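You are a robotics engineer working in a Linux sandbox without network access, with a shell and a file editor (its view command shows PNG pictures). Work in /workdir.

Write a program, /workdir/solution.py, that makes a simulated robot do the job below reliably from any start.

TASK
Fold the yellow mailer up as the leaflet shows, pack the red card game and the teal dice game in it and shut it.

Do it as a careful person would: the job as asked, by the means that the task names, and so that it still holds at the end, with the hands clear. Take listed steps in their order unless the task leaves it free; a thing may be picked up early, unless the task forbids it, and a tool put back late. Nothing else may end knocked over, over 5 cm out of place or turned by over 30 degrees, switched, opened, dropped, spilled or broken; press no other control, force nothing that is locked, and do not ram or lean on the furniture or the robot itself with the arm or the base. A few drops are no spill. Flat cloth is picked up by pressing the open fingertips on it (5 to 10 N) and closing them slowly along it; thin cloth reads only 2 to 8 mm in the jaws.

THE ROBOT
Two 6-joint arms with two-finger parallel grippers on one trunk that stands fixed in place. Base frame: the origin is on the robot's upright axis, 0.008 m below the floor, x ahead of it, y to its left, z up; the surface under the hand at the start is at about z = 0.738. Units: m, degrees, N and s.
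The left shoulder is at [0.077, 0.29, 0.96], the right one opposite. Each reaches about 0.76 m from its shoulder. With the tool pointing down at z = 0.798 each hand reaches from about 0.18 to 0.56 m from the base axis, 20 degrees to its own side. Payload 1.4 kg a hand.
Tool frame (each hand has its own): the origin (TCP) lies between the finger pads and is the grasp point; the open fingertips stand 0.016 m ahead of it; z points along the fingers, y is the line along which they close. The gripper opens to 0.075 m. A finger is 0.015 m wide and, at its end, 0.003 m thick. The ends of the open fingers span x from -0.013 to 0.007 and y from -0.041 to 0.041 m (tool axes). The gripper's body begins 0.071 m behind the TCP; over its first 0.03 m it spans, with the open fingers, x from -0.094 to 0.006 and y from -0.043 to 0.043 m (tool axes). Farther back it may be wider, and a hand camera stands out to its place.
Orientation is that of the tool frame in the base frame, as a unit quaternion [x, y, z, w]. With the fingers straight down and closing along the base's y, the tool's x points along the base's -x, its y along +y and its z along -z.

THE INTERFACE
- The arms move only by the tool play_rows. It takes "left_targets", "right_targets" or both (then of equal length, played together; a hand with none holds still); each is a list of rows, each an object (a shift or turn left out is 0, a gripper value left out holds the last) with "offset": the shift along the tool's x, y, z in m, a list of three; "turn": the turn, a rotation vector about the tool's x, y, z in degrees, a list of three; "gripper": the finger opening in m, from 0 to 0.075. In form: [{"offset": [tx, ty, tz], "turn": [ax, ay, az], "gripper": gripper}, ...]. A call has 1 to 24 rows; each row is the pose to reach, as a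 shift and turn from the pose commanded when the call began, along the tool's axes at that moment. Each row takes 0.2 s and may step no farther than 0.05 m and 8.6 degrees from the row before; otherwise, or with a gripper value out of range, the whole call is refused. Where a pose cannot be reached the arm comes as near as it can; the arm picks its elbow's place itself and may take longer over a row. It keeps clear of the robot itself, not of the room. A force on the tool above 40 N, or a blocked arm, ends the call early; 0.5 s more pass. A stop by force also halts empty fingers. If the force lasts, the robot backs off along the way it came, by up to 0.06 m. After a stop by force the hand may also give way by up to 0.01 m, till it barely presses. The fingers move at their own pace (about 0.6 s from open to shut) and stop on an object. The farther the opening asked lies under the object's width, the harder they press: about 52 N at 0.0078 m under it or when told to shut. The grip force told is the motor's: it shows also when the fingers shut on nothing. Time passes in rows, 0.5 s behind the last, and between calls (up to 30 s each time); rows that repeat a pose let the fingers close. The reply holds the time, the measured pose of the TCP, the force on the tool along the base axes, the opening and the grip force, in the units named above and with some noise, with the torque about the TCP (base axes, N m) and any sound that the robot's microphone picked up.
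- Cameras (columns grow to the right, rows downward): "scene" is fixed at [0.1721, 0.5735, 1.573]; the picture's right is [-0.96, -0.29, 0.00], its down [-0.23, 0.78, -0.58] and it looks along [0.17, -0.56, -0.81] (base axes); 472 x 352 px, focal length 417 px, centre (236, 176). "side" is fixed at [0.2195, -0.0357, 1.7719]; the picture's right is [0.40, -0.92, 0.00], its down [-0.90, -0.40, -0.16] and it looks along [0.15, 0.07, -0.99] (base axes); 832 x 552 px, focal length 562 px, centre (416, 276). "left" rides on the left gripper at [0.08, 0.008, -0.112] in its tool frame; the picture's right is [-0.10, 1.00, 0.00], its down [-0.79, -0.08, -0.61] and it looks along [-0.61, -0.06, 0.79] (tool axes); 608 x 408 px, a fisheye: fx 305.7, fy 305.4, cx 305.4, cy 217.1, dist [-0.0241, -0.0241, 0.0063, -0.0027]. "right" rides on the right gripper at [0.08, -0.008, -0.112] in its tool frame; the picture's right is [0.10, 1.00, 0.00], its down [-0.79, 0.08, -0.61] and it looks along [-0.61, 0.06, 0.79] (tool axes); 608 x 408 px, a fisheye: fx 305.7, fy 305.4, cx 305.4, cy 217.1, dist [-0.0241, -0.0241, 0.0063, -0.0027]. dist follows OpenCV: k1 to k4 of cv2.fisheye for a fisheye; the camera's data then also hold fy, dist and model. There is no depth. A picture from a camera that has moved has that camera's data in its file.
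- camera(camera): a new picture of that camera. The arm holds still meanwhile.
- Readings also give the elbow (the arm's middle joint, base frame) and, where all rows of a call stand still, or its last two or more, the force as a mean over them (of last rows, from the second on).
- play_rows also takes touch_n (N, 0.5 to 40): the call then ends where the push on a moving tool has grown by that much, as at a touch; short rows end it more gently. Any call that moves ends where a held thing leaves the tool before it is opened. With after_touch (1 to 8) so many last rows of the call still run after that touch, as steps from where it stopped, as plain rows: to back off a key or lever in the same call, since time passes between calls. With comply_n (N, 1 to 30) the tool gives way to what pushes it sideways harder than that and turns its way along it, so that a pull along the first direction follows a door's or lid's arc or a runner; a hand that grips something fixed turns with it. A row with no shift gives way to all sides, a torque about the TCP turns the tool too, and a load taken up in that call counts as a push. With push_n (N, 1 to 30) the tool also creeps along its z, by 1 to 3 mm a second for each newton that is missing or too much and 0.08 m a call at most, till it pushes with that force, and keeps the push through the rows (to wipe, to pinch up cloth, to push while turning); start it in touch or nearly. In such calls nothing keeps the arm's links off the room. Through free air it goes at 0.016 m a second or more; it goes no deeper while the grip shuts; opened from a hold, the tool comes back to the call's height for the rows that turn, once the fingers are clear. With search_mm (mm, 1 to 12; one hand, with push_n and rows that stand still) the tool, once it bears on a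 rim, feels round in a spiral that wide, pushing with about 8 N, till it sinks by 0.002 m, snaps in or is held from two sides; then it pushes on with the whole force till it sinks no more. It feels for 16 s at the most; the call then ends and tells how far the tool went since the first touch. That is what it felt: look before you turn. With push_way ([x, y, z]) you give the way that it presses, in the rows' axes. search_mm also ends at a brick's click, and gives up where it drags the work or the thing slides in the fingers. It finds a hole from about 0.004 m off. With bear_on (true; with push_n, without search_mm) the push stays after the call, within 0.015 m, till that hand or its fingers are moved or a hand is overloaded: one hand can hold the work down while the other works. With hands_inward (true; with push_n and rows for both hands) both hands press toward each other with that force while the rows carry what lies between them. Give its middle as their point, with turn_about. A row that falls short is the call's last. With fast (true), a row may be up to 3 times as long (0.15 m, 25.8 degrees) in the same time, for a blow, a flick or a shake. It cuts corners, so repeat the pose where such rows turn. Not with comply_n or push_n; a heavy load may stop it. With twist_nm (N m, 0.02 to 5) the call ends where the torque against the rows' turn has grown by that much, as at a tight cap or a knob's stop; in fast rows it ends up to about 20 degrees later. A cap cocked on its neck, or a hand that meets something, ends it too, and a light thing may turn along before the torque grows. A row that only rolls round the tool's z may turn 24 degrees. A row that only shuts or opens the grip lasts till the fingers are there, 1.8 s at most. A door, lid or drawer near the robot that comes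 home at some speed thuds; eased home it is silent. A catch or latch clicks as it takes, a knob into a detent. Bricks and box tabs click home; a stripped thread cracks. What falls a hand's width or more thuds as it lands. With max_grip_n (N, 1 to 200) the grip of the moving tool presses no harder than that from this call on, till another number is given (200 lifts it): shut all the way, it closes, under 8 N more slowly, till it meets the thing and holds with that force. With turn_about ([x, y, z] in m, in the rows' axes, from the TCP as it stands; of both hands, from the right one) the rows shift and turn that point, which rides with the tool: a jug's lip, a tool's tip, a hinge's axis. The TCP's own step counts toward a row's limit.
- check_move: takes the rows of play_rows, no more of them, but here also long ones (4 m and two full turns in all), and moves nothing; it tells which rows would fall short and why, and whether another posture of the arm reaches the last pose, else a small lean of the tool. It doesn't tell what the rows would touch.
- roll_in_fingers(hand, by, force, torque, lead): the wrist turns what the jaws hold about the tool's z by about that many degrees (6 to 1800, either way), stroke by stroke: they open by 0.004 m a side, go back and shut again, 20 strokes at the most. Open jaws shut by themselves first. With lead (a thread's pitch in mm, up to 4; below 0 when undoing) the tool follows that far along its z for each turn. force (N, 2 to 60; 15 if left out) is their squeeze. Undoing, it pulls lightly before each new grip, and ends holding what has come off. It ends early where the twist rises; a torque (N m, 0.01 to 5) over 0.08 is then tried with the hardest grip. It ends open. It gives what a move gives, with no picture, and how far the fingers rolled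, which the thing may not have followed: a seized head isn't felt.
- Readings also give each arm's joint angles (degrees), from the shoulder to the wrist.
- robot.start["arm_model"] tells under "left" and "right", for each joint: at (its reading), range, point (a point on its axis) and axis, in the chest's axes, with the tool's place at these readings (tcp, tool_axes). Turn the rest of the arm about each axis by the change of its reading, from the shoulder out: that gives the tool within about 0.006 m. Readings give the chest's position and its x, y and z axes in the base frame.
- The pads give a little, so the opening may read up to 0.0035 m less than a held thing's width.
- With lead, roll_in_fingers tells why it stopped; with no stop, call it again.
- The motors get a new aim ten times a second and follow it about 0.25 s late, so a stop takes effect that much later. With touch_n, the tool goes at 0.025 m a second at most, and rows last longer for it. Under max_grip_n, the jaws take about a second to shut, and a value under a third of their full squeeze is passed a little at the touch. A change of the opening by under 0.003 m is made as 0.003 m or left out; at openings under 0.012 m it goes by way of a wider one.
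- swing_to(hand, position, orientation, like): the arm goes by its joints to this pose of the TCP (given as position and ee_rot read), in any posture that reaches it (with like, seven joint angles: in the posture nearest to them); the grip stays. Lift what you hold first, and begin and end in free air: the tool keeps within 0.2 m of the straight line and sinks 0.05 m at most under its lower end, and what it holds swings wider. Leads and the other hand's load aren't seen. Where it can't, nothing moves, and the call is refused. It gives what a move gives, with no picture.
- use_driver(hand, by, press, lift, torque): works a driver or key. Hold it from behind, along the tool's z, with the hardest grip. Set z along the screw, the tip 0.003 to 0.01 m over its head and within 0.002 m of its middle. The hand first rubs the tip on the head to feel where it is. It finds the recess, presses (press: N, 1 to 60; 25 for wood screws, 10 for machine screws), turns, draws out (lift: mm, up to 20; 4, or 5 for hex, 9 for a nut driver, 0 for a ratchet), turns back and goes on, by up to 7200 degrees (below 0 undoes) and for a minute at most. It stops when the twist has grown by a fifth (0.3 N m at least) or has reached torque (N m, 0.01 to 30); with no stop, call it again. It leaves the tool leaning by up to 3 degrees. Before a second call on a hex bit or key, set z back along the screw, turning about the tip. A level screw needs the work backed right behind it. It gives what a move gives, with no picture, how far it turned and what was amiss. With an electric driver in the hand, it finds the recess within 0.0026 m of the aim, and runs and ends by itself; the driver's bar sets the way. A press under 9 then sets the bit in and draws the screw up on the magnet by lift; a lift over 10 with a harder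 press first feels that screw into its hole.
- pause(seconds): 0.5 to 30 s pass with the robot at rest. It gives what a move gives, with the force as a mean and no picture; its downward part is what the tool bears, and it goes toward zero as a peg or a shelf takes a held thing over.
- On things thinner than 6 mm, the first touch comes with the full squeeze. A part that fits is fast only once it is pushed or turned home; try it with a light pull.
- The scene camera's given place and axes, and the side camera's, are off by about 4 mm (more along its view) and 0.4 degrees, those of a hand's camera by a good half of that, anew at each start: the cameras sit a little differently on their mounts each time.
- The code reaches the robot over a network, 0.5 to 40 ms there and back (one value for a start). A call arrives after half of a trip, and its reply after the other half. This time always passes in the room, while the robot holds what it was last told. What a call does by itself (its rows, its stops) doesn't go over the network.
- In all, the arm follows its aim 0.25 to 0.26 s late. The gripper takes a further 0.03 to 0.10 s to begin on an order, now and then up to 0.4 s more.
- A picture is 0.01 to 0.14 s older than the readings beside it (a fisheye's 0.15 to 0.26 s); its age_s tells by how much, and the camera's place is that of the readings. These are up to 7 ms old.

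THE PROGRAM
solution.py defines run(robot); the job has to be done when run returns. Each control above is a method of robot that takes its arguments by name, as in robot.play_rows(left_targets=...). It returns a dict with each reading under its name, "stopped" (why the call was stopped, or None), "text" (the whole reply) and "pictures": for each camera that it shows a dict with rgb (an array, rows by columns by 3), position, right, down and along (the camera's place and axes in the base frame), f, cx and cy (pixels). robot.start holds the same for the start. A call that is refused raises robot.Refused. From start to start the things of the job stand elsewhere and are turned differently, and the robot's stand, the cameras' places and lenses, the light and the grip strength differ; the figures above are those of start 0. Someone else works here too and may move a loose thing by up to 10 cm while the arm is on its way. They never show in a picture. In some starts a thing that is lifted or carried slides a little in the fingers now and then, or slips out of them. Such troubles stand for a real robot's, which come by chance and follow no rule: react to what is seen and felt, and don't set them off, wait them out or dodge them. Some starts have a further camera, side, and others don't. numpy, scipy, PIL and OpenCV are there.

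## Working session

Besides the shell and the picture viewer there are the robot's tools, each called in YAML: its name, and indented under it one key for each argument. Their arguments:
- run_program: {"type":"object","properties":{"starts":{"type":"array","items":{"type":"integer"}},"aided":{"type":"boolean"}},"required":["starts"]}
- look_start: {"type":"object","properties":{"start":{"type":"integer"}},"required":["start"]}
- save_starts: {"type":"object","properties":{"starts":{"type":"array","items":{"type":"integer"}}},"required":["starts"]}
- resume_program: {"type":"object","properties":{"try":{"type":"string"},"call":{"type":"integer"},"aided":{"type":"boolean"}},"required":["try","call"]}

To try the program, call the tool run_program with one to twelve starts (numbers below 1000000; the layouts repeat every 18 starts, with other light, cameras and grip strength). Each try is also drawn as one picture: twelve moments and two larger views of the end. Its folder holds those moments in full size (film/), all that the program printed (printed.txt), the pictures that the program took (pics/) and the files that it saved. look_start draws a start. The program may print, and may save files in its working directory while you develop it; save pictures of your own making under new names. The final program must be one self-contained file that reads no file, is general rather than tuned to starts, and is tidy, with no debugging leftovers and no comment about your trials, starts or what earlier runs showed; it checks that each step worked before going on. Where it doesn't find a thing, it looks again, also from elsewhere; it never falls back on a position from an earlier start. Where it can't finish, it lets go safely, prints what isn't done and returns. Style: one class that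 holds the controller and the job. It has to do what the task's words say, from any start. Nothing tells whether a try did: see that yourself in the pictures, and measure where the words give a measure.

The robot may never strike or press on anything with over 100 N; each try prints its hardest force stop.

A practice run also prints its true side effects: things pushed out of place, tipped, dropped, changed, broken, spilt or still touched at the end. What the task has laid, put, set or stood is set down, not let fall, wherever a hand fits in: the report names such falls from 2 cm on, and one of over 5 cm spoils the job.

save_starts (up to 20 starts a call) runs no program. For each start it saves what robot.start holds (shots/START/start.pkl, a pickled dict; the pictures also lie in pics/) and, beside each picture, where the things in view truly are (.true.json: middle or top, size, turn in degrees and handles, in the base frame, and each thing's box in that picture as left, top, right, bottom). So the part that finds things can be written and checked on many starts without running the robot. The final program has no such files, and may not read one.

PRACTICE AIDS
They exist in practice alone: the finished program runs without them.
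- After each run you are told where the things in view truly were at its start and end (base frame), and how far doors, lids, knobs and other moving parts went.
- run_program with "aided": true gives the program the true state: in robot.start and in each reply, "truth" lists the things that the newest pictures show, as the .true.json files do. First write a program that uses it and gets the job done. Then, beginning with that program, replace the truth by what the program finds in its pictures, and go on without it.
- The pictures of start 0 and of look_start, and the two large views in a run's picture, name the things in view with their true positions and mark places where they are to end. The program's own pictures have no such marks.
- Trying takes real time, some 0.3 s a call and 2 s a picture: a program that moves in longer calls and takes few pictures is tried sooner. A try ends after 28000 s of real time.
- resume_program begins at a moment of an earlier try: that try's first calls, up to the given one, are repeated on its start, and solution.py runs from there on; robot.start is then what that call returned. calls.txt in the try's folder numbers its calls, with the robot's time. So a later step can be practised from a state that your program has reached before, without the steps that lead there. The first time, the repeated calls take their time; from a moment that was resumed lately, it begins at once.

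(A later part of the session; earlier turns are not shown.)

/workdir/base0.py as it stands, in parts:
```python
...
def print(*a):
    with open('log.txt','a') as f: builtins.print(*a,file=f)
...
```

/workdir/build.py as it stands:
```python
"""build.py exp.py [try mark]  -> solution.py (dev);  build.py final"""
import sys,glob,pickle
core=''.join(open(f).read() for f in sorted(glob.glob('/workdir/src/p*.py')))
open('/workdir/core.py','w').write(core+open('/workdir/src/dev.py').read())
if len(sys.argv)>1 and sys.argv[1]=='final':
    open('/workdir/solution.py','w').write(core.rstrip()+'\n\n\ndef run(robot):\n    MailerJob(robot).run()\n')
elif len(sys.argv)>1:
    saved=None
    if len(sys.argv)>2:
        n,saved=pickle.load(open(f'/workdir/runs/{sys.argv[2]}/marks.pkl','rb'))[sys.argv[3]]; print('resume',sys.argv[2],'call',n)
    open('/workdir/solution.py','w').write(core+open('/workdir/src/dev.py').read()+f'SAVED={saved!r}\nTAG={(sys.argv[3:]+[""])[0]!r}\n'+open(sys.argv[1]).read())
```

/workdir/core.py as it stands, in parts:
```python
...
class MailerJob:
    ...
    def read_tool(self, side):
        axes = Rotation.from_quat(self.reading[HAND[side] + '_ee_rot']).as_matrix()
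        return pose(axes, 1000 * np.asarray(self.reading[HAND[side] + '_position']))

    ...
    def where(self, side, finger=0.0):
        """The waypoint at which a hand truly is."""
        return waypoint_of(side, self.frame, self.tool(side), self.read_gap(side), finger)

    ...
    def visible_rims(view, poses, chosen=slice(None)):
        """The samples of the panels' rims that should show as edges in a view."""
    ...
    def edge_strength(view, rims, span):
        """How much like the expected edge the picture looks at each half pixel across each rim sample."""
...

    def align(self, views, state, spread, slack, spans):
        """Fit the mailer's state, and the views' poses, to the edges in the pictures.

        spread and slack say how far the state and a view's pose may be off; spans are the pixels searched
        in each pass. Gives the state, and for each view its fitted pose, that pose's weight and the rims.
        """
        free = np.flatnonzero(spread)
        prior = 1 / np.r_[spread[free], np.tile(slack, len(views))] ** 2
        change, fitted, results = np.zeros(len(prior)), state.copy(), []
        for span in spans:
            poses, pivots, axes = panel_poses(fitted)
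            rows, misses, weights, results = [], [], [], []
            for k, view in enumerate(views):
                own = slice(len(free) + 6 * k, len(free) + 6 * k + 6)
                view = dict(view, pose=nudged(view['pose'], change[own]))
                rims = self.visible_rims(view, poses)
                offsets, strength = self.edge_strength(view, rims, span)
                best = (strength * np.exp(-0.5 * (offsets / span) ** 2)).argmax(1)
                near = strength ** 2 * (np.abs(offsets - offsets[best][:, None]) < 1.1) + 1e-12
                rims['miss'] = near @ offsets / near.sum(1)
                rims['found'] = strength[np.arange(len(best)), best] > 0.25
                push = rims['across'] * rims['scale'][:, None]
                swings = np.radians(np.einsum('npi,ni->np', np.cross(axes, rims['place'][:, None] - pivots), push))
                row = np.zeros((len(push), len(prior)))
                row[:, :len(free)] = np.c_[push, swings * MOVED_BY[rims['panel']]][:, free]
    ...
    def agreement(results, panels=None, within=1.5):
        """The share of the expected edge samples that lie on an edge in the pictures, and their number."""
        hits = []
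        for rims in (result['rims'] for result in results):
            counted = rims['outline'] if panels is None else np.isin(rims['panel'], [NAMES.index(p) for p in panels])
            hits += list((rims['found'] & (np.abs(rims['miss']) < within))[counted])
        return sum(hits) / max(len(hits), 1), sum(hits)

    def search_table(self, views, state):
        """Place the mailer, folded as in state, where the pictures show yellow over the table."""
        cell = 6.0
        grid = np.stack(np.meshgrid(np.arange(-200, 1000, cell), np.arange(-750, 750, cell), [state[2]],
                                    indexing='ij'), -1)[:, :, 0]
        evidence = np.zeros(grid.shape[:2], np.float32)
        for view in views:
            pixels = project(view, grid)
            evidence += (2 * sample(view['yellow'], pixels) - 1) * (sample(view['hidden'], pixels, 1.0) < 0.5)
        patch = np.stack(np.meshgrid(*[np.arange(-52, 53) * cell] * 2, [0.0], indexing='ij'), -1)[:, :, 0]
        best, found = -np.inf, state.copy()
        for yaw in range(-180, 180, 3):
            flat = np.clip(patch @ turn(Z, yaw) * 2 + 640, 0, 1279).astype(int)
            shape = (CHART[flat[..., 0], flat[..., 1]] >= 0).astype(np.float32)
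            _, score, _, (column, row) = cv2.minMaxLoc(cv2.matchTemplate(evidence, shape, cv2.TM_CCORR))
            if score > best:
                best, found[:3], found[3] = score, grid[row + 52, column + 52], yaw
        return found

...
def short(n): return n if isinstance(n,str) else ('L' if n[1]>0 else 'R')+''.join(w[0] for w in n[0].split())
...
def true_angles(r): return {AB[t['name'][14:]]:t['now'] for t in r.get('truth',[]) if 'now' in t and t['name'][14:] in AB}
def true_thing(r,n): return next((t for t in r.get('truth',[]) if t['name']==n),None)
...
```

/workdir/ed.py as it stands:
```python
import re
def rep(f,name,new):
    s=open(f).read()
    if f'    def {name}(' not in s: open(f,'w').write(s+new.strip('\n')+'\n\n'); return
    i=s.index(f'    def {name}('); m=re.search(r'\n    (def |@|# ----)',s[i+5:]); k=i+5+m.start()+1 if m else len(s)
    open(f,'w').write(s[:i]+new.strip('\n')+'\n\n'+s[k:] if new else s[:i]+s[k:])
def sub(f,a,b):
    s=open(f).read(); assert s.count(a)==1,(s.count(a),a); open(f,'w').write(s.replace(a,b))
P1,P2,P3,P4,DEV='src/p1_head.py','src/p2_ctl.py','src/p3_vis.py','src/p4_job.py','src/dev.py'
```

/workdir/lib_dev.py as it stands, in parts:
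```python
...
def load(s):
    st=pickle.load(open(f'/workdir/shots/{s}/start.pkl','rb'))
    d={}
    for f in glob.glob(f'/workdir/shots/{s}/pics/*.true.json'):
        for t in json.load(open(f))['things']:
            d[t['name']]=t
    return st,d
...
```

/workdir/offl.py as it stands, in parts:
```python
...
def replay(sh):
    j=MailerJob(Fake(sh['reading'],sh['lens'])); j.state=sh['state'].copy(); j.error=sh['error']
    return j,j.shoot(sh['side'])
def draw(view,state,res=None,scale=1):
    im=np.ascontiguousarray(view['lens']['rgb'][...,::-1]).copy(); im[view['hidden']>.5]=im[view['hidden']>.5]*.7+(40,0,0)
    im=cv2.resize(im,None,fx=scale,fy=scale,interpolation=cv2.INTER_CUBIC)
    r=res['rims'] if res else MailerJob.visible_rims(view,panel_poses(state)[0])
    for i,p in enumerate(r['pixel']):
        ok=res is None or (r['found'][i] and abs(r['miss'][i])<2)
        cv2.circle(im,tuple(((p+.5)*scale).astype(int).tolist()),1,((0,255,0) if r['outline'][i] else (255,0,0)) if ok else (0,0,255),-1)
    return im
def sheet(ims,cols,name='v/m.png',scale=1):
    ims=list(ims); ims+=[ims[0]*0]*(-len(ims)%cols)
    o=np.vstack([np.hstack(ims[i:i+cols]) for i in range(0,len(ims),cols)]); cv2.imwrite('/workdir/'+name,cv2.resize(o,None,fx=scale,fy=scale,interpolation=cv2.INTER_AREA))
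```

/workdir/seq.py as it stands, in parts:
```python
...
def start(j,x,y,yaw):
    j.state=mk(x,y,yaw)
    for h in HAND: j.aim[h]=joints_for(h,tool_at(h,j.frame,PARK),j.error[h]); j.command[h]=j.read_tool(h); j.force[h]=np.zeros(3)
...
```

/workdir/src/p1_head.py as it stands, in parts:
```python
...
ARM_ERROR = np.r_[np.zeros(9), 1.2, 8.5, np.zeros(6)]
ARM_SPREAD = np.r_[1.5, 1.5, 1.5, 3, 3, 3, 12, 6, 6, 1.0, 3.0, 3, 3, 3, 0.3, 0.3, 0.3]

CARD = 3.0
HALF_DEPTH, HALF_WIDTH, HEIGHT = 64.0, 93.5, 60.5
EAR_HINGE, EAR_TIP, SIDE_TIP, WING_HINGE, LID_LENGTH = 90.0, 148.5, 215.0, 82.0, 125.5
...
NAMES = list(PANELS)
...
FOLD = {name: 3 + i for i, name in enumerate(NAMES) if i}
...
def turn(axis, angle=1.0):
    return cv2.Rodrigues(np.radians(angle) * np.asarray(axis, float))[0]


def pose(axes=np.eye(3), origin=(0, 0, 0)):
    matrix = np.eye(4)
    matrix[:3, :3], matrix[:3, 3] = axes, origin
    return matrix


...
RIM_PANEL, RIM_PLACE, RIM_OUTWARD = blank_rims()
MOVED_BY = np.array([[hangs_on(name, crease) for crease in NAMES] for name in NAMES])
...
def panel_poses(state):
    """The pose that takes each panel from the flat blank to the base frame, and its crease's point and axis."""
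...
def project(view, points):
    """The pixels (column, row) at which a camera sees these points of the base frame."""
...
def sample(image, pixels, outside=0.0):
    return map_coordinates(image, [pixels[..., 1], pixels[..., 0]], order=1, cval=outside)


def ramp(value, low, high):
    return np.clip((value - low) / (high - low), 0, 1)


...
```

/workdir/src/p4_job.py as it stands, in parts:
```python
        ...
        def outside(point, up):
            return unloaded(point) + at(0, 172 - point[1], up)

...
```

View /workdir/v/m.png

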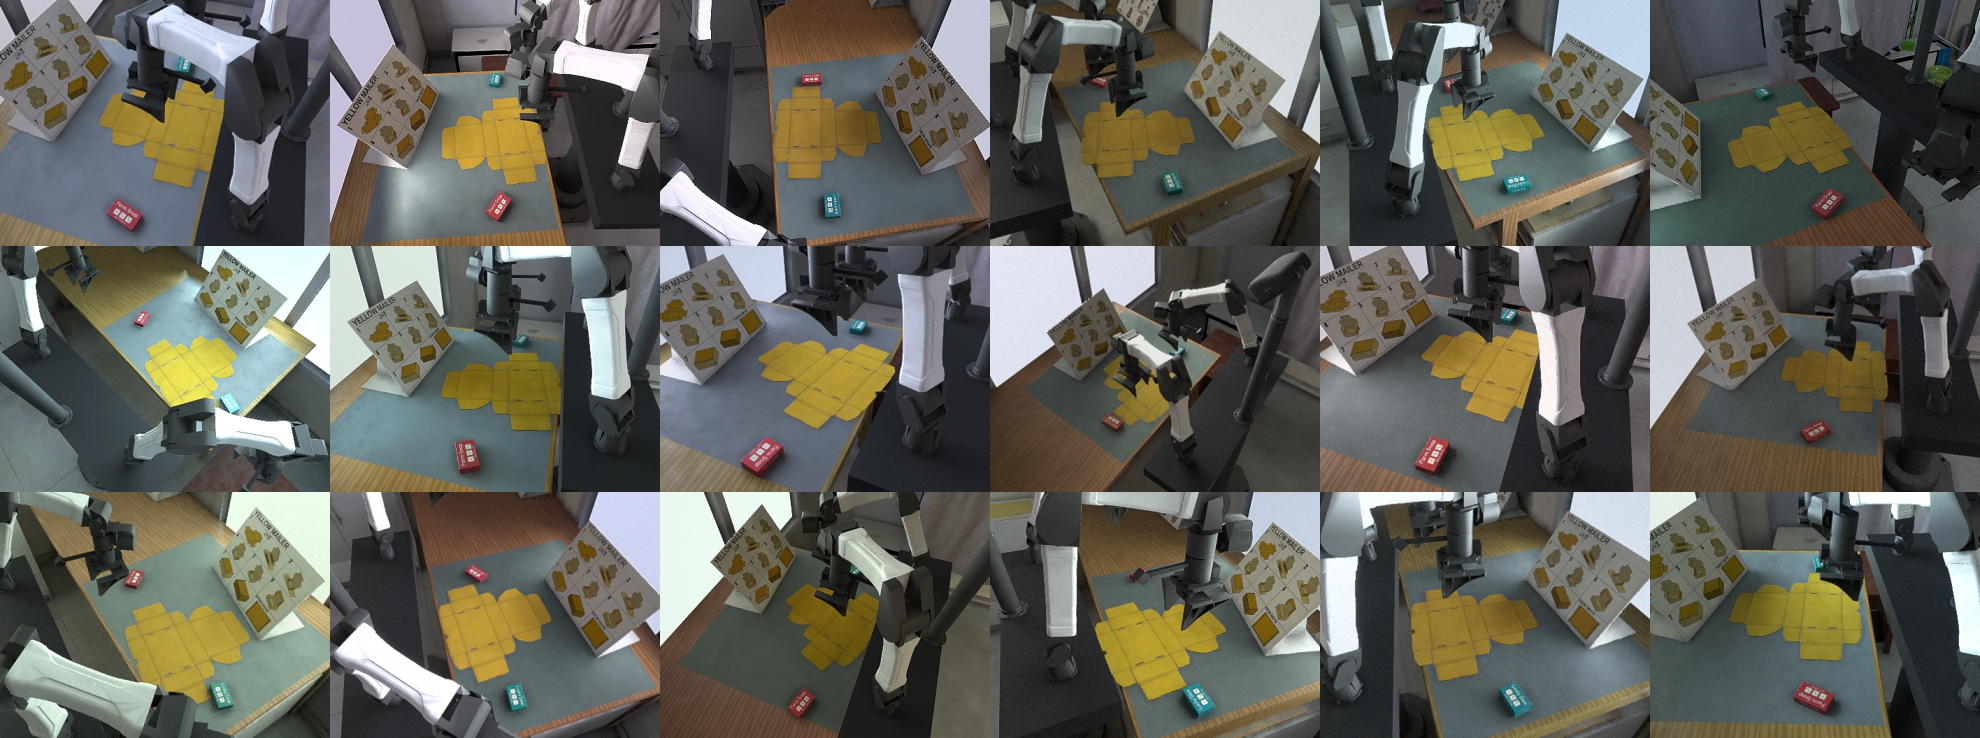

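```bash
cd /workdir && cat > pairs.py <<'P'
from offl import *
import glob,os
def pairs(lo=0,hi=9999,pat='*'):
    out=[]
    for f in sorted(glob.glob(f'runs/{pat}/shots.pkl')):
        r=f.split('/')[1]
        if not lo<=int(r.split('_')[0])<=hi: continue
        try: S=pickle.load(open(f,'rb'))
        except Exception as e: continue
        for k,(a,b) in enumerate(zip(S,S[1:])):
            if 'side' in a and a['side']==1 and b['side']==-1 and b['n']==a['n']+1 and a.get('truth'):
                A={**true_angles(a),**true_angles(b)}
                out.append(dict(run=r,k=k,shots=(a,b),A=A,M=true_thing(a,'yellow mailer') or true_thing(b,'yellow mailer')))
    return out
def fmt(A): return ' '.join(f'{short(k)}={A[k]:.0f}' for k in NAMES if k in A and abs(A[k])>=1)
if __name__=='__main__':
    for i,p in enumerate(pairs(20)):
        if any(abs(a)>5 for a in p['A'].values()): print(i,p['run'],p['k'],len(p['A']),fmt(p['A']))
P
python build.py; python pairs.py | cut -c1-170; python - <<'P'
import json
print({(t['name'],tuple(t['size'])) for i in range(18) for c in('scene','side') for t in json.load(open(f'/workdir/shots/{i}/pics/000_{c}.true.json'))['things'] if 'size' in t})
P
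```

```text
0 035_start3 0 12 Rw=19
1 035_start3 2 12 Rw=19
2 035_start3 4 12 back=80 lid=2 Rw=19
3 035_start3 6 12 back=91 lid=32 tuck=-49 Lbe=-1 Rbe=-1 Rw=18
4 036_start3 0 12 lid=18 Lfe=1 Lbe=-2 Rw=19
5 036_start3 2 12 lid=18 Lfe=1 Lbe=-2 Rw=19
6 036_start3 4 12 Lfe=1 Rbe=86 Rw=59
7 037_start3 0 12 front=9 Lt=-1 Li=9
8 038_start3 0 12 front=13 Rt=-1 Ri=13
9 039_start3 0 12 front=14 Rw=19
10 039_start3 2 12 front=89 Lfe=-19 Rfe=-19 Rw=19
11 039_start3 4 12 front=86 lid=2 Lfe=-19 Rfe=-19 Rw=16
12 040_start3 0 12 front=71 Lfe=-13 Rfe=90 Rbe=3 Rw=61
13 040_start3 2 12 front=82 lid=1 tuck=-1 Lfe=-15 Rt=-1 Ri=6 Rfe=89 Rw=61
14 040_start3 4 12 front=82 back=81 tuck=-1 Lfe=-15 Ri=9 Rfe=89 Rbe=-3 Rw=59
15 041_start3 0 12 lid=-1 Lfe=-19 Lw=-41 Rfe=-19 Rbe=-12 Rw=19
16 042_start3 0 12 front=89 Lfe=-19 Rfe=-19 Rbe=-1 Rw=19
17 043_start3 0 12 front=89 Lfe=-19 Lbe=-13 Rfe=-19 Rw=13
18 043_start3 2 12 front=88 Lfe=-19 Lbe=-13 Rfe=-19 Rw=13
19 045_start3 0 12 front=88 Lfe=-19 Lbe=-1 Rfe=-18 Rw=8
20 045_start3 2 12 front=88 Lfe=-19 Lbe=-1 Rfe=-18 Rbe=-1
21 046_start3 0 12 front=88 Lfe=-19 Rfe=-19 Rbe=-1 Rw=9
22 046_start3 2 12 front=88 Lfe=-19 Lbe=-1 Ri=17 Rfe=-19 Rw=9
23 046_start3 4 12 front=82 Lfe=-19 Lbe=-1 Ri=17 Rfe=87 Rbe=81 Rw=9
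24 047_start3 0 12 front=89 lid=-26 Lfe=-19 Rfe=-19 Rw=7
25 047_start3 2 12 front=89 lid=-26 Lfe=-19 Ri=16 Rfe=-19 Rw=7
26 047_start3 4 12 front=82 lid=-26 Lfe=-19 Ri=16 Rfe=89 Rw=7
27 047_start3 6 12 front=83 lid=-27 Lfe=-19 Ro=51 Rt=32 Ri=64 Rfe=88 Rw=7
28 049_start3 0 12 front=89 Lfe=-19 Ri=16 Rfe=88 Rbe=86 Rw=12
29 050_start3 0 12 front=89 Lfe=-19 Ro=51 Rt=26 Ri=71 Rfe=88 Rbe=86 Rw=12
30 051_start3 0 12 front=88 lid=-26 Lt=-1 Li=14 Lfe=-19 Rt=-1 Ri=14 Rfe=-19 Rw=7
31 052_start3 0 12 front=89 lid=-28 Lt=-1 Li=14 Lfe=-19 Ri=14 Rfe=90 Rw=7
32 052_start3 2 12 front=88 Lt=-1 Li=14 Lfe=-19 Lbe=-37 Ro=90 Rt=79 Ri=100 Rfe=90 Rw=7
33 052_start3 4 12 front=88 lid=-28 Lt=-1 Li=14 Lfe=86 Ro=90 Rt=80 Ri=99 Rfe=90 Rw=7
34 052_start3 6 12 front=87 Lo=51 Lt=47 Li=58 Lfe=86 Lbe=-38 Ro=90 Rt=80 Ri=99 Rfe=90 Rw=8
35 053_start3 0 12 front=89 Lt=-1 Li=14 Lfe=-19 Ri=14 Rfe=87 Rbe=86 Rw=7
36 053_start3 2 12 front=89 Lt=-1 Li=14 Lfe=-19 Ro=90 Rt=70 Ri=109 Rfe=90 Rbe=90 Rw=7
37 055_start3 0 12 front=88 Lt=-1 Li=14 Lfe=-19 Ro=90 Rt=82 Ri=98 Rfe=90 Rbe=90 Rw=7
38 055_start3 2 12 Lt=-1 Li=14 Lfe=88 Lbe=88 Ro=90 Rt=82 Ri=98 Rfe=90 Rbe=90 Rw=8
39 055_start3 4 12 Lo=90 Lt=82 Li=98 Lfe=90 Lbe=90 Ro=90 Rt=82 Ri=98 Rfe=90 Rbe=90 Rw=8
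40 056_start3 0 12 front=89 lid=-20 Lo=90 Lt=82 Lbe=90 Lw=58 Ro=90 Rt=82 Ri=98 Rfe=90 Rw=58
41 057_start3 0 12 front=89 back=91 lid=-21 tuck=7 Lo=90 Lt=82 Li=98 Ro=90 Rt=82 Ri=98 Rw=89
42 057_start3 2 12 front=90 back=90 lid=-16 tuck=8 Lo=90 Lt=82 Li=98 Lw=90 Ro=90 Rt=82 Ri=98 Rw=89
43 057_start3 4 12 front=90 back=89 lid=-20 tuck=61 Lo=90 Lt=82 Li=98 Lw=90 Ro=90 Rt=82 Ri=98 Rw=89
44 058_start3 0 12 front=91 back=91 lid=54 tuck=46 Lo=90 Lt=82 Li=98 Lw=90 Ro=90 Rt=82 Ri=98 Rw=89
45 059_start3 0 12 front=89 back=91 lid=91 tuck=89 Lo=90 Lt=82 Li=98 Lw=90 Ro=90 Rt=82 Ri=98 Rw=89
46 059_start3 2 12 front=89 back=91 lid=91 tuck=88 Lo=90 Lt=82 Li=98 Lw=90 Ro=90 Rt=82 Ri=98 Rw=89
{('red card game', (0.088, 0.052, 0.022)), ('yellow mailer inside', (0.142, 0.101)), ('teal dice game', (0.08, 0.05, 0.024)), ('yellow mailer', (0.186, 0.128, 0.003))}
```

```bash
cd /workdir && python - <<'P'
from ed import *
sub(P3,"def align(self, views, state, spread, slack, spans):","def align(self, views, state, spread, slack, spans, chosen=slice(None)):")
sub(P3,"rims = self.visible_rims(view, poses)\n","rims = self.visible_rims(view, poses, chosen)\n")
s=open(P3).read()
new='''    def evidence(self, views, state, chosen=slice(None)):
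        """How many more of the chosen rim samples lie on an edge in the pictures than beside one."""
        poses, total = panel_poses(state)[0], 0.0
        for view in views:
            rims = self.visible_rims(view, poses, chosen)
            offsets, strength = self.edge_strength(view, rims, 3)
            found = ramp((strength * np.exp(-0.5 * (offsets / 3) ** 2)).max(1), 0.1, 0.4)
            total += np.where(rims['outline'], found - 0.55, 0.6 * (found - 0.45)).sum()
        return total

    def search_near(self, views, state, chosen):
        """Shift and turn the mailer to where the pictures are yellow inside its outline and not outside."""
        shifts = np.stack(np.meshgrid(*[np.arange(-126, 127, 7.0)] * 2, [0.0]), -1).reshape(-1, 1, 3)
        yaws, centre = np.arange(-44, 45, 4), state[:3]
        scores = np.zeros((len(yaws), len(shifts)))
        for view in views:
            rims = self.visible_rims(dict(view, hidden=0 * view['hidden']), panel_poses(state)[0], chosen)
            place, across = (rims[key][rims['outline']][::3] for key in ('place', 'across'))
            yellow = cv2.GaussianBlur((view['yellow'] - 0.5) * (1 - view['hidden']), (0, 0), 2.5)
            for score, yaw in zip(scores, yaws):
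                for way in (1, -1):
                    points = (place - 7 * way * across - centre) @ turn(Z, -yaw) + centre
                    score += way * sample(yellow, project(view, points + shifts)).sum(1)
        best, found = np.unravel_index(scores.argmax(), scores.shape), state.copy()
        found[:4] += np.r_[shifts[best[1], 0], yaws[best[0]]]
        return found

    def measure(self, views, expected):
        """The mailer's state in these views, and how well it fits them. expected has the folds that were worked on."""
        hoped, spread = self.state.copy(), np.r_[20, 20, 0, 8, np.zeros(len(FOLD))]
        hoped[[FOLD[name] for name in expected]] = list(expected.values())
        moved = {name: MOVED_BY[RIM_PANEL, NAMES.index(name)] for name in NAMES if name in expected}
        still = ~np.any([np.zeros(len(RIM_PANEL)), *moved.values()], 0)
        state, results = self.align(views, hoped, spread, VIEW_SLACK, (25, 16, 10, 6, 4, 3), still)
        if self.agreement(results)[0] < 0.7:
            other = self.align(views, self.search_near(views, hoped, still), spread, VIEW_SLACK, (10, 6, 4, 3), still)
            state, results = max((state, results), other, key=lambda fit: self.agreement(fit[1])[1])
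        fitted = [dict(view, pose=result['pose']) for view, result in zip(views, results)]
        if expected:
            state = max((state + (hoped - self.state) * share for share in np.linspace(0, -1, 16)),
                        key=lambda trial: self.evidence(fitted, trial, ~still))
        for name, chosen in moved.items():
            changes = np.arange(-72, 73, 3.0)
            scores = [self.evidence(fitted, state + change * np.eye(len(state))[FOLD[name]], chosen) - abs(change) / 15
                      for change in changes]
            state[FOLD[name]] += changes[np.argmax(scores)]
        spread[4:] = [6 if name in expected else 2.5 for name in FOLD]
        state, results = self.align(views, state, spread, VIEW_SLACK, (8, 6, 4, 3, 3))
        return state, self.agreement(results)[0]

    def search_table('''
open(P3,'w').write(s.replace("    def search_table(",new,1))
sub(P1,"CARD = 3.0\n","VIEW_SLACK = np.r_[1.5, 1.5, 1.5, 0.3, 0.3, 0.3]  # what is left of them in a hand camera's pose after calibration\n\nCARD = 3.0\n")
sub(P1,"0.3, 0.3, 0.3]\n\nVIEW_SLACK","0.3, 0.3, 0.3]\nVIEW_SLACK")
P
cat > t5.py <<'P'
from pairs import *
import sys
PP=pairs(20,59)
def named(**k):
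    return {n:k.get(short(n),k.get(short(n)[1:]) if not isinstance(n,str) else None) for n in NAMES if short(n) in k or (not isinstance(n,str) and short(n)[1:] in k)}
B=dict(back=86,lid=-26,be=-37); W=dict(Ro=90,Rt=82,Ri=98); W0=dict(Ro=0,Rt=0,Ri=14)
cases=[(0,dict(Rw=0),dict(Rw=15)),(9,dict(front=0),dict(front=14)),(7,dict(Ri=0,Li=0),dict(Ri=14,Li=14)),(10,dict(front=14,fe=0),dict(front=88,fe=-19)),(4,dict(back=0,lid=0),dict(back=33,lid=0)),
(21,dict(back=33,lid=0,be=0),B),(24,dict(back=33,lid=0,be=0),B),(16,dict(back=33,lid=0,be=0),B),(19,dict(back=33,lid=0,be=0),B),(30,dict(i=0),dict(i=14)),(35,dict(Rfe=-19,Rbe=-37),dict(Rfe=87,Rbe=87)),(31,dict(Rfe=-19,Rbe=-37),dict(Rfe=87,Rbe=87)),(33,dict(Lfe=-19,Lbe=-37),dict(Lfe=87,Lbe=87)),
(37,W0,W),(36,W0,W),(29,W0,W),(38,dict(Lfe=-19,Lbe=-37),dict(Lfe=87,Lbe=87)),(39,dict(Lo=0,Lt=0,Li=14),dict(Lo=90,Lt=82,Li=98)),(40,dict(lid=-26,w=5,tuck=0),dict(lid=-18,w=88,tuck=5)),(41,dict(lid=-26,Rw=5,tuck=0),dict(lid=-18,Rw=88,tuck=5)),(42,dict(lid=-20,Lw=0,tuck=5),dict(lid=-18,Lw=88,tuck=5)),(43,dict(lid=-18,tuck=5),dict(lid=-20,tuck=62)),(44,dict(lid=-20,tuck=61),dict(lid=90,tuck=90)),(45,dict(lid=-20,tuck=61),dict(lid=90,tuck=90))]
ims=[]
for c,(i,before,exp) in enumerate(cases):
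    if len(sys.argv)>1 and str(c) not in sys.argv[1:]: continue
    p=PP[i]; j,a=replay(p['shots'][0]); j,b=replay(p['shots'][1]); V=[a,b]
    for k,x in {**p['A'],**named(**before)}.items(): j.state[FOLD[k]]=x
    if c%3==0: j.state[[0,1,3]]+=np.random.RandomState(c).uniform(-1,1,3)*[70,70,20]
    t=time.time(); st,ag=j.measure(V,named(**exp))
    print(c,'%.1fs ag%.2f'%(time.time()-t,ag),np.r_[st[:2]-np.array(p['M']['centre'][:2])*1000,st[3]-p['M']['yaw']-90],*[f"{short(n)}={st[FOLD[n]]:.0f}/{p['A'].get(n,np.nan):.0f}" for n in NAMES[1:] if n in named(**exp) or abs(st[FOLD[n]]-p['A'].get(n,np.nan))>4])
    ims.append(draw(b,st)[30:330,100:500])
sheet(ims,min(4,len(ims)))
P
python build.py; python t5.py
```

```text
0 0.2s ag0.93 [ 0.8  0.7 -0.3] Rw=18/19
1 0.9s ag0.92 [-0.7 -1.8 -0.5] front=14/14
2 0.3s ag0.97 [-1.3 -0.7 -0.3] Li=9/9 Ri=-0/-0
3 0.4s ag0.90 [-0.6 -0.4 -0.2] front=91/89 Lfe=-18/-19 Rfe=-18/-19
4 0.4s ag0.94 [ 0.5 -2.2 -0.3] back=82/nan lid=19/18
5 0.6s ag0.90 [-1.3 -1.4  0.2] back=62/nan lid=-16/nan Lbe=-2/nan Rbe=-2/-1
6 1.1s ag0.92 [ 0.7 -2.2 -0.2] back=87/nan lid=-25/-26 Lbe=-39/nan Rbe=-39/nan
7 0.6s ag0.91 [-0.1 -2.4 -0.3] back=70/nan lid=-0/nan Lbe=-3/nan Rbe=-3/-1
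8 0.6s ag0.89 [ 0.3 -1.4 -0.7] back=65/nan lid=-23/nan Lbe=-2/-1 Rbe=-2/nan
9 1.0s ag0.91 [ 0.5 -0.8 -0. ] Li=15/14 Ri=14/14
10 0.3s ag0.90 [ 1.  -1.7 -0.1] Rfe=85/87 Rbe=86/86
11 0.3s ag0.89 [-0.7 -1.8  0. ] Rfe=90/90 Rbe=161/nan
12 1.2s ag0.86 [ 0.3 -0.5  0.2] Lfe=-1/86 Lbe=-38/nan
13 0.4s ag0.92 [ 0.  -0.9 -0.1] Ro=90/90 Rt=46/82 Ri=98/98
14 0.4s ag0.91 [ 0.5 -0.9  0. ] Ro=90/90 Rt=47/70 Ri=98/109
15 1.1s ag0.84 [ 0.  -0.9 -0.6] Ro=49/51 Rt=37/26 Ri=60/71
16 0.3s ag0.85 [-0.1 -1.7  0.1] Lfe=87/88 Lbe=89/88
17 0.4s ag0.87 [ 1.  -2.5 -0.5] Lo=90/90 Lt=46/82 Li=99/98
18 0.8s ag0.84 [-1.2 -2.4 -0.9] lid=-20/-20 tuck=1/1 Lw=58/58 Rw=57/58
19 0.4s ag0.80 [ 0.4 -0.4 -0.3] lid=-20/-21 tuck=5/7 Rw=87/89
20 0.4s ag0.80 [ 0.3 -1.  -0.4] lid=-16/-16 tuck=6/8 Lw=91/90
21 0.7s ag0.81 [ 0.7 -1.2 -1. ] lid=-19/-20 tuck=60/61
22 0.7s ag0.93 [ 1.5 -1.6 -1.2] lid=54/54 tuck=48/46
23 0.3s ag0.91 [ 2.1 -1.7 -0.2] lid=85/91 tuck=88/89
```

```bash
cd /workdir && sed -i 's/ims.append(draw(b,st)\[30:330,100:500\])/ims.append(draw(b,st,None,2)[150:600,330:900]); ims.append(draw(a,st,None,2)[150:600,330:900])/; s/sheet(ims,min(4,len(ims)))/sheet(ims,2)/' t5.py; python t5.py 11 13 23
```

```text
11 0.3s ag0.89 [-0.7 -1.8  0. ] Rfe=90/90 Rbe=161/nan
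13 0.4s ag0.92 [ 0.  -0.9 -0.1] Ro=90/90 Rt=46/82 Ri=98/98
23 0.4s ag0.91 [ 2.1 -1.7 -0.2] lid=85/91 tuck=88/89
```

View /workdir/v/m.png

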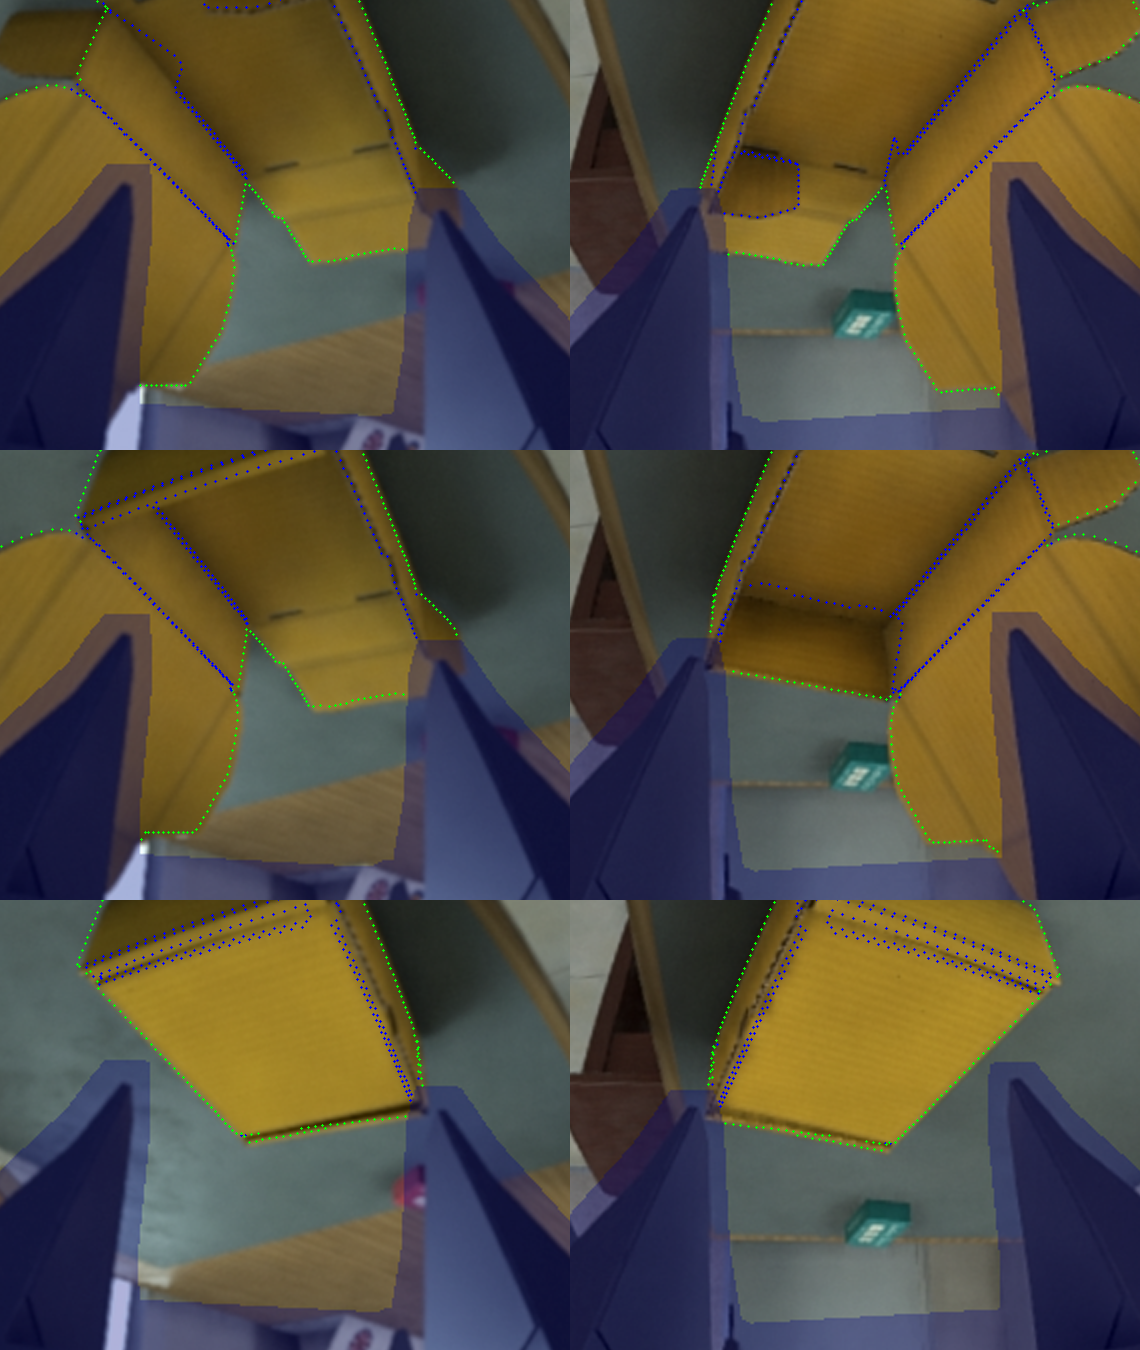

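```bash
cd /workdir && python - <<'P'
from ed import *
sub(P3,'''            changes = np.arange(-72, 73, 3.0)
            scores = [self.evidence(fitted, state + change * np.eye(len(state))[FOLD[name]], chosen) - abs(change) / 15
                      for change in changes]
            state[FOLD[name]] += changes[np.argmax(scores)]
''','''            ends, fold = sorted((self.state[FOLD[name]], expected[name])), np.eye(len(state))[FOLD[name]]
            changes = [0] if 'top' in name else np.arange(ends[0] - 45, ends[1] + 36, 3.0) - state[FOLD[name]]
            state += fold * max(changes, key=lambda by: self.evidence(fitted, state + by * fold, chosen) - abs(by) / 15)
''')
P
python build.py; python t5.py 11 12 13 14 15 17
cat > t6.py <<'P'
from offl import *
import json,glob
for i in range(18):
    S=pickle.load(open(f'shots/{i}/start.pkl','rb')); o=f'{i:2d}'
    for c in ('side','left','right'):
        L=S['pictures'][c]; v=dict(lens=L,pose=pose(np.c_[L['right'],L['down'],L['along']],1000*np.array(L['position'])))
        for t in json.load(open(f'shots/{i}/pics/000_{c}.true.json'))['things']:
            if 'game' in t['name']:
                l,tp,r,b=t['box']; px=L['rgb'][tp:b,l:r].reshape(-1,3).astype(float)+4
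                if len(px)<100: continue
                k=px[:,1]/px[:,0] if 'red' in t['name'] else px[:,0]/px[:,1]
                lo=np.median(px[k<=np.percentile(k,20)],0); hi=np.median(px[k>=np.percentile(k,85)],0)
                o+=f" {c[0]}{t['name'][0]}:{lo.max():.0f}[{lo[0]/lo.max():.2f} {lo[1]/lo.max():.2f} {lo[2]/lo.max():.2f}]"+(f"m{hi[0]/hi[1]:.2f}" if 'teal' in t['name'] else '')
    print(o.replace('0.','.').replace('1.00','1'))
P
python t6.py
```

```text
11 0.3s ag0.92 [-0.7 -1.8  0. ] Rfe=92/90 Rbe=-66/nan
12 0.9s ag0.86 [ 0.4 -0.6  0.1] Lfe=85/86 Lbe=-38/nan
13 0.3s ag0.90 [ 0.  -0.3 -0.1] Ro=89/90 Rt=75/82 Ri=60/98
14 0.3s ag0.90 [ 0.4 -0.3  0.1] Ro=88/90 Rt=80/70 Ri=64/109
15 0.9s ag0.84 [-0.4 -0.9 -0.7] Ro=52/51 Rt=42/26 Ri=52/71
17 0.3s ag0.86 [ 0.5 -3.3 -0.4] Lo=89/90 Lt=75/82 Li=57/98
 0 sr:103[1 .60 .78] st:134[.35 .96 1]m.92 lr:164[1 .43 .47] lt:134[.33 .99 1]m.97 rr:142[1 .40 .61] rt:96[.36 .91 1]m.89
 1 sr:156[1 .34 .33] st:137[.34 .96 1]m.97 lr:178[1 .40 .42] lt:150[.29 1 .97]m.98 rr:100[1 .40 .34] rt:46[.30 1 .98]m.96
 2 sr:170[1 .36 .41] st:111[.23 .97 1]m.84 lr:65[1 .49 .51] rr:71[1 .48 .45] rt:47[.32 .94 1]m.90
 3 sr:115[1 .50 .54] st:106[.33 .95 1]m.81 lr:140[1 .40 .44] lt:72[.36 1 .94]m1 rr:116[1 .46 .53] rt:82[.34 1 .95]m.91
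 4 sr:110[1 .49 .53] st:136[.31 1 1]m.89 lr:157[1 .39 .41] lt:85[.28 1 .93]m.90 rr:114[1 .37 .41] rt:124[.32 1 .95]m.91Traceback (most recent call last):
  File "/workdir/t6.py", line 9, in <module>
    l,tp,r,b=t['box']; px=L['rgb'][tp:b,l:r].reshape(-1,3).astype(float)+4
             ~^^^^^^^
KeyError: 'box'
```

```bash
cd /workdir && sed -i "s/if 'game' in t\['name'\]:/if 'game' in t['name'] and 'box' in t:/; s/for c in ('side','left','right')/for c in ('left','right')/; s/range(18)/range(5,18)/" t6.py; python t6.py; python - <<'P'
import cv2,numpy as np
ims=[cv2.resize(cv2.imread(f'/workdir/shots/{i}/pics/000_{c}.png'),None,fx=.7,fy=.7,interpolation=cv2.INTER_AREA) for i in (5,9,13,14) for c in('left','right')]
cv2.imwrite('/workdir/v/m.png',np.vstack([np.hstack(ims[i:i+4]) for i in (0,4)]))
P
```

```text
 5 lr:68[1 .50 .51] rr:84[1 .45 .55] rt:56[.34 .88 1]m.85
 6 lr:69[1 .62 .62] lt:84[1 .88 .52]m1.20 rr:162[1 .49 .57] rt:64[.48 .94 1]m.89
 7 lr:130[1 .48 .58] lt:78[.42 .96 1]m.99 rr:120[1 .47 .58] rt:100[.32 .91 1]m.90
 8 lr:154[1 .40 .40] lt:131[.25 .95 1]m.94 rr:120[1 .44 .47] rt:149[.28 .85 1]m.93
 9 lr:194[1 .42 .34] lt:97[.40 1 1]m.88 rr:111[1 .43 .41] rt:136[.40 .93 1]m.84
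10 lr:169[1 .43 .38] lt:136[.33 .93 1]m.96 rr:130[1 .41 .34] rt:141[.26 .91 1]m.89
11 lr:92[1 .42 .42] lt:82[.32 .92 1]m.88 rr:76[1 .38 .39] rt:105[.40 .93 1]m.91
12 lr:128[1 .43 .53] lt:70[.37 1 1]m1.16 rr:84[1 .40 .46] rt:61[.56 1 .95]m.99
13 lr:150[1 .41 .41] lt:71[.41 1 1]m1 rr:88[1 .43 .43] rt:85[.51 1 .95]m.97
14 lr:144[1 .40 .36] lt:79[.39 1 .91]m1.03 rr:52[1 .35 .42] rt:99[.24 .91 1]m1.26
15 lr:170[1 .38 .38] rr:132[1 .39 .39] rt:134[.30 1 1]m1
16 lr:186[1 .41 .36] lt:140[.36 .89 1]m1.03 rr:175[1 .42 .35] rt:161[.27 .88 1]m.92
17 lr:114[1 .42 .51] lt:125[.35 .96 1]m1.07 rr:88[1 .51 .55] rt:131[.30 1 .98]m.81
```

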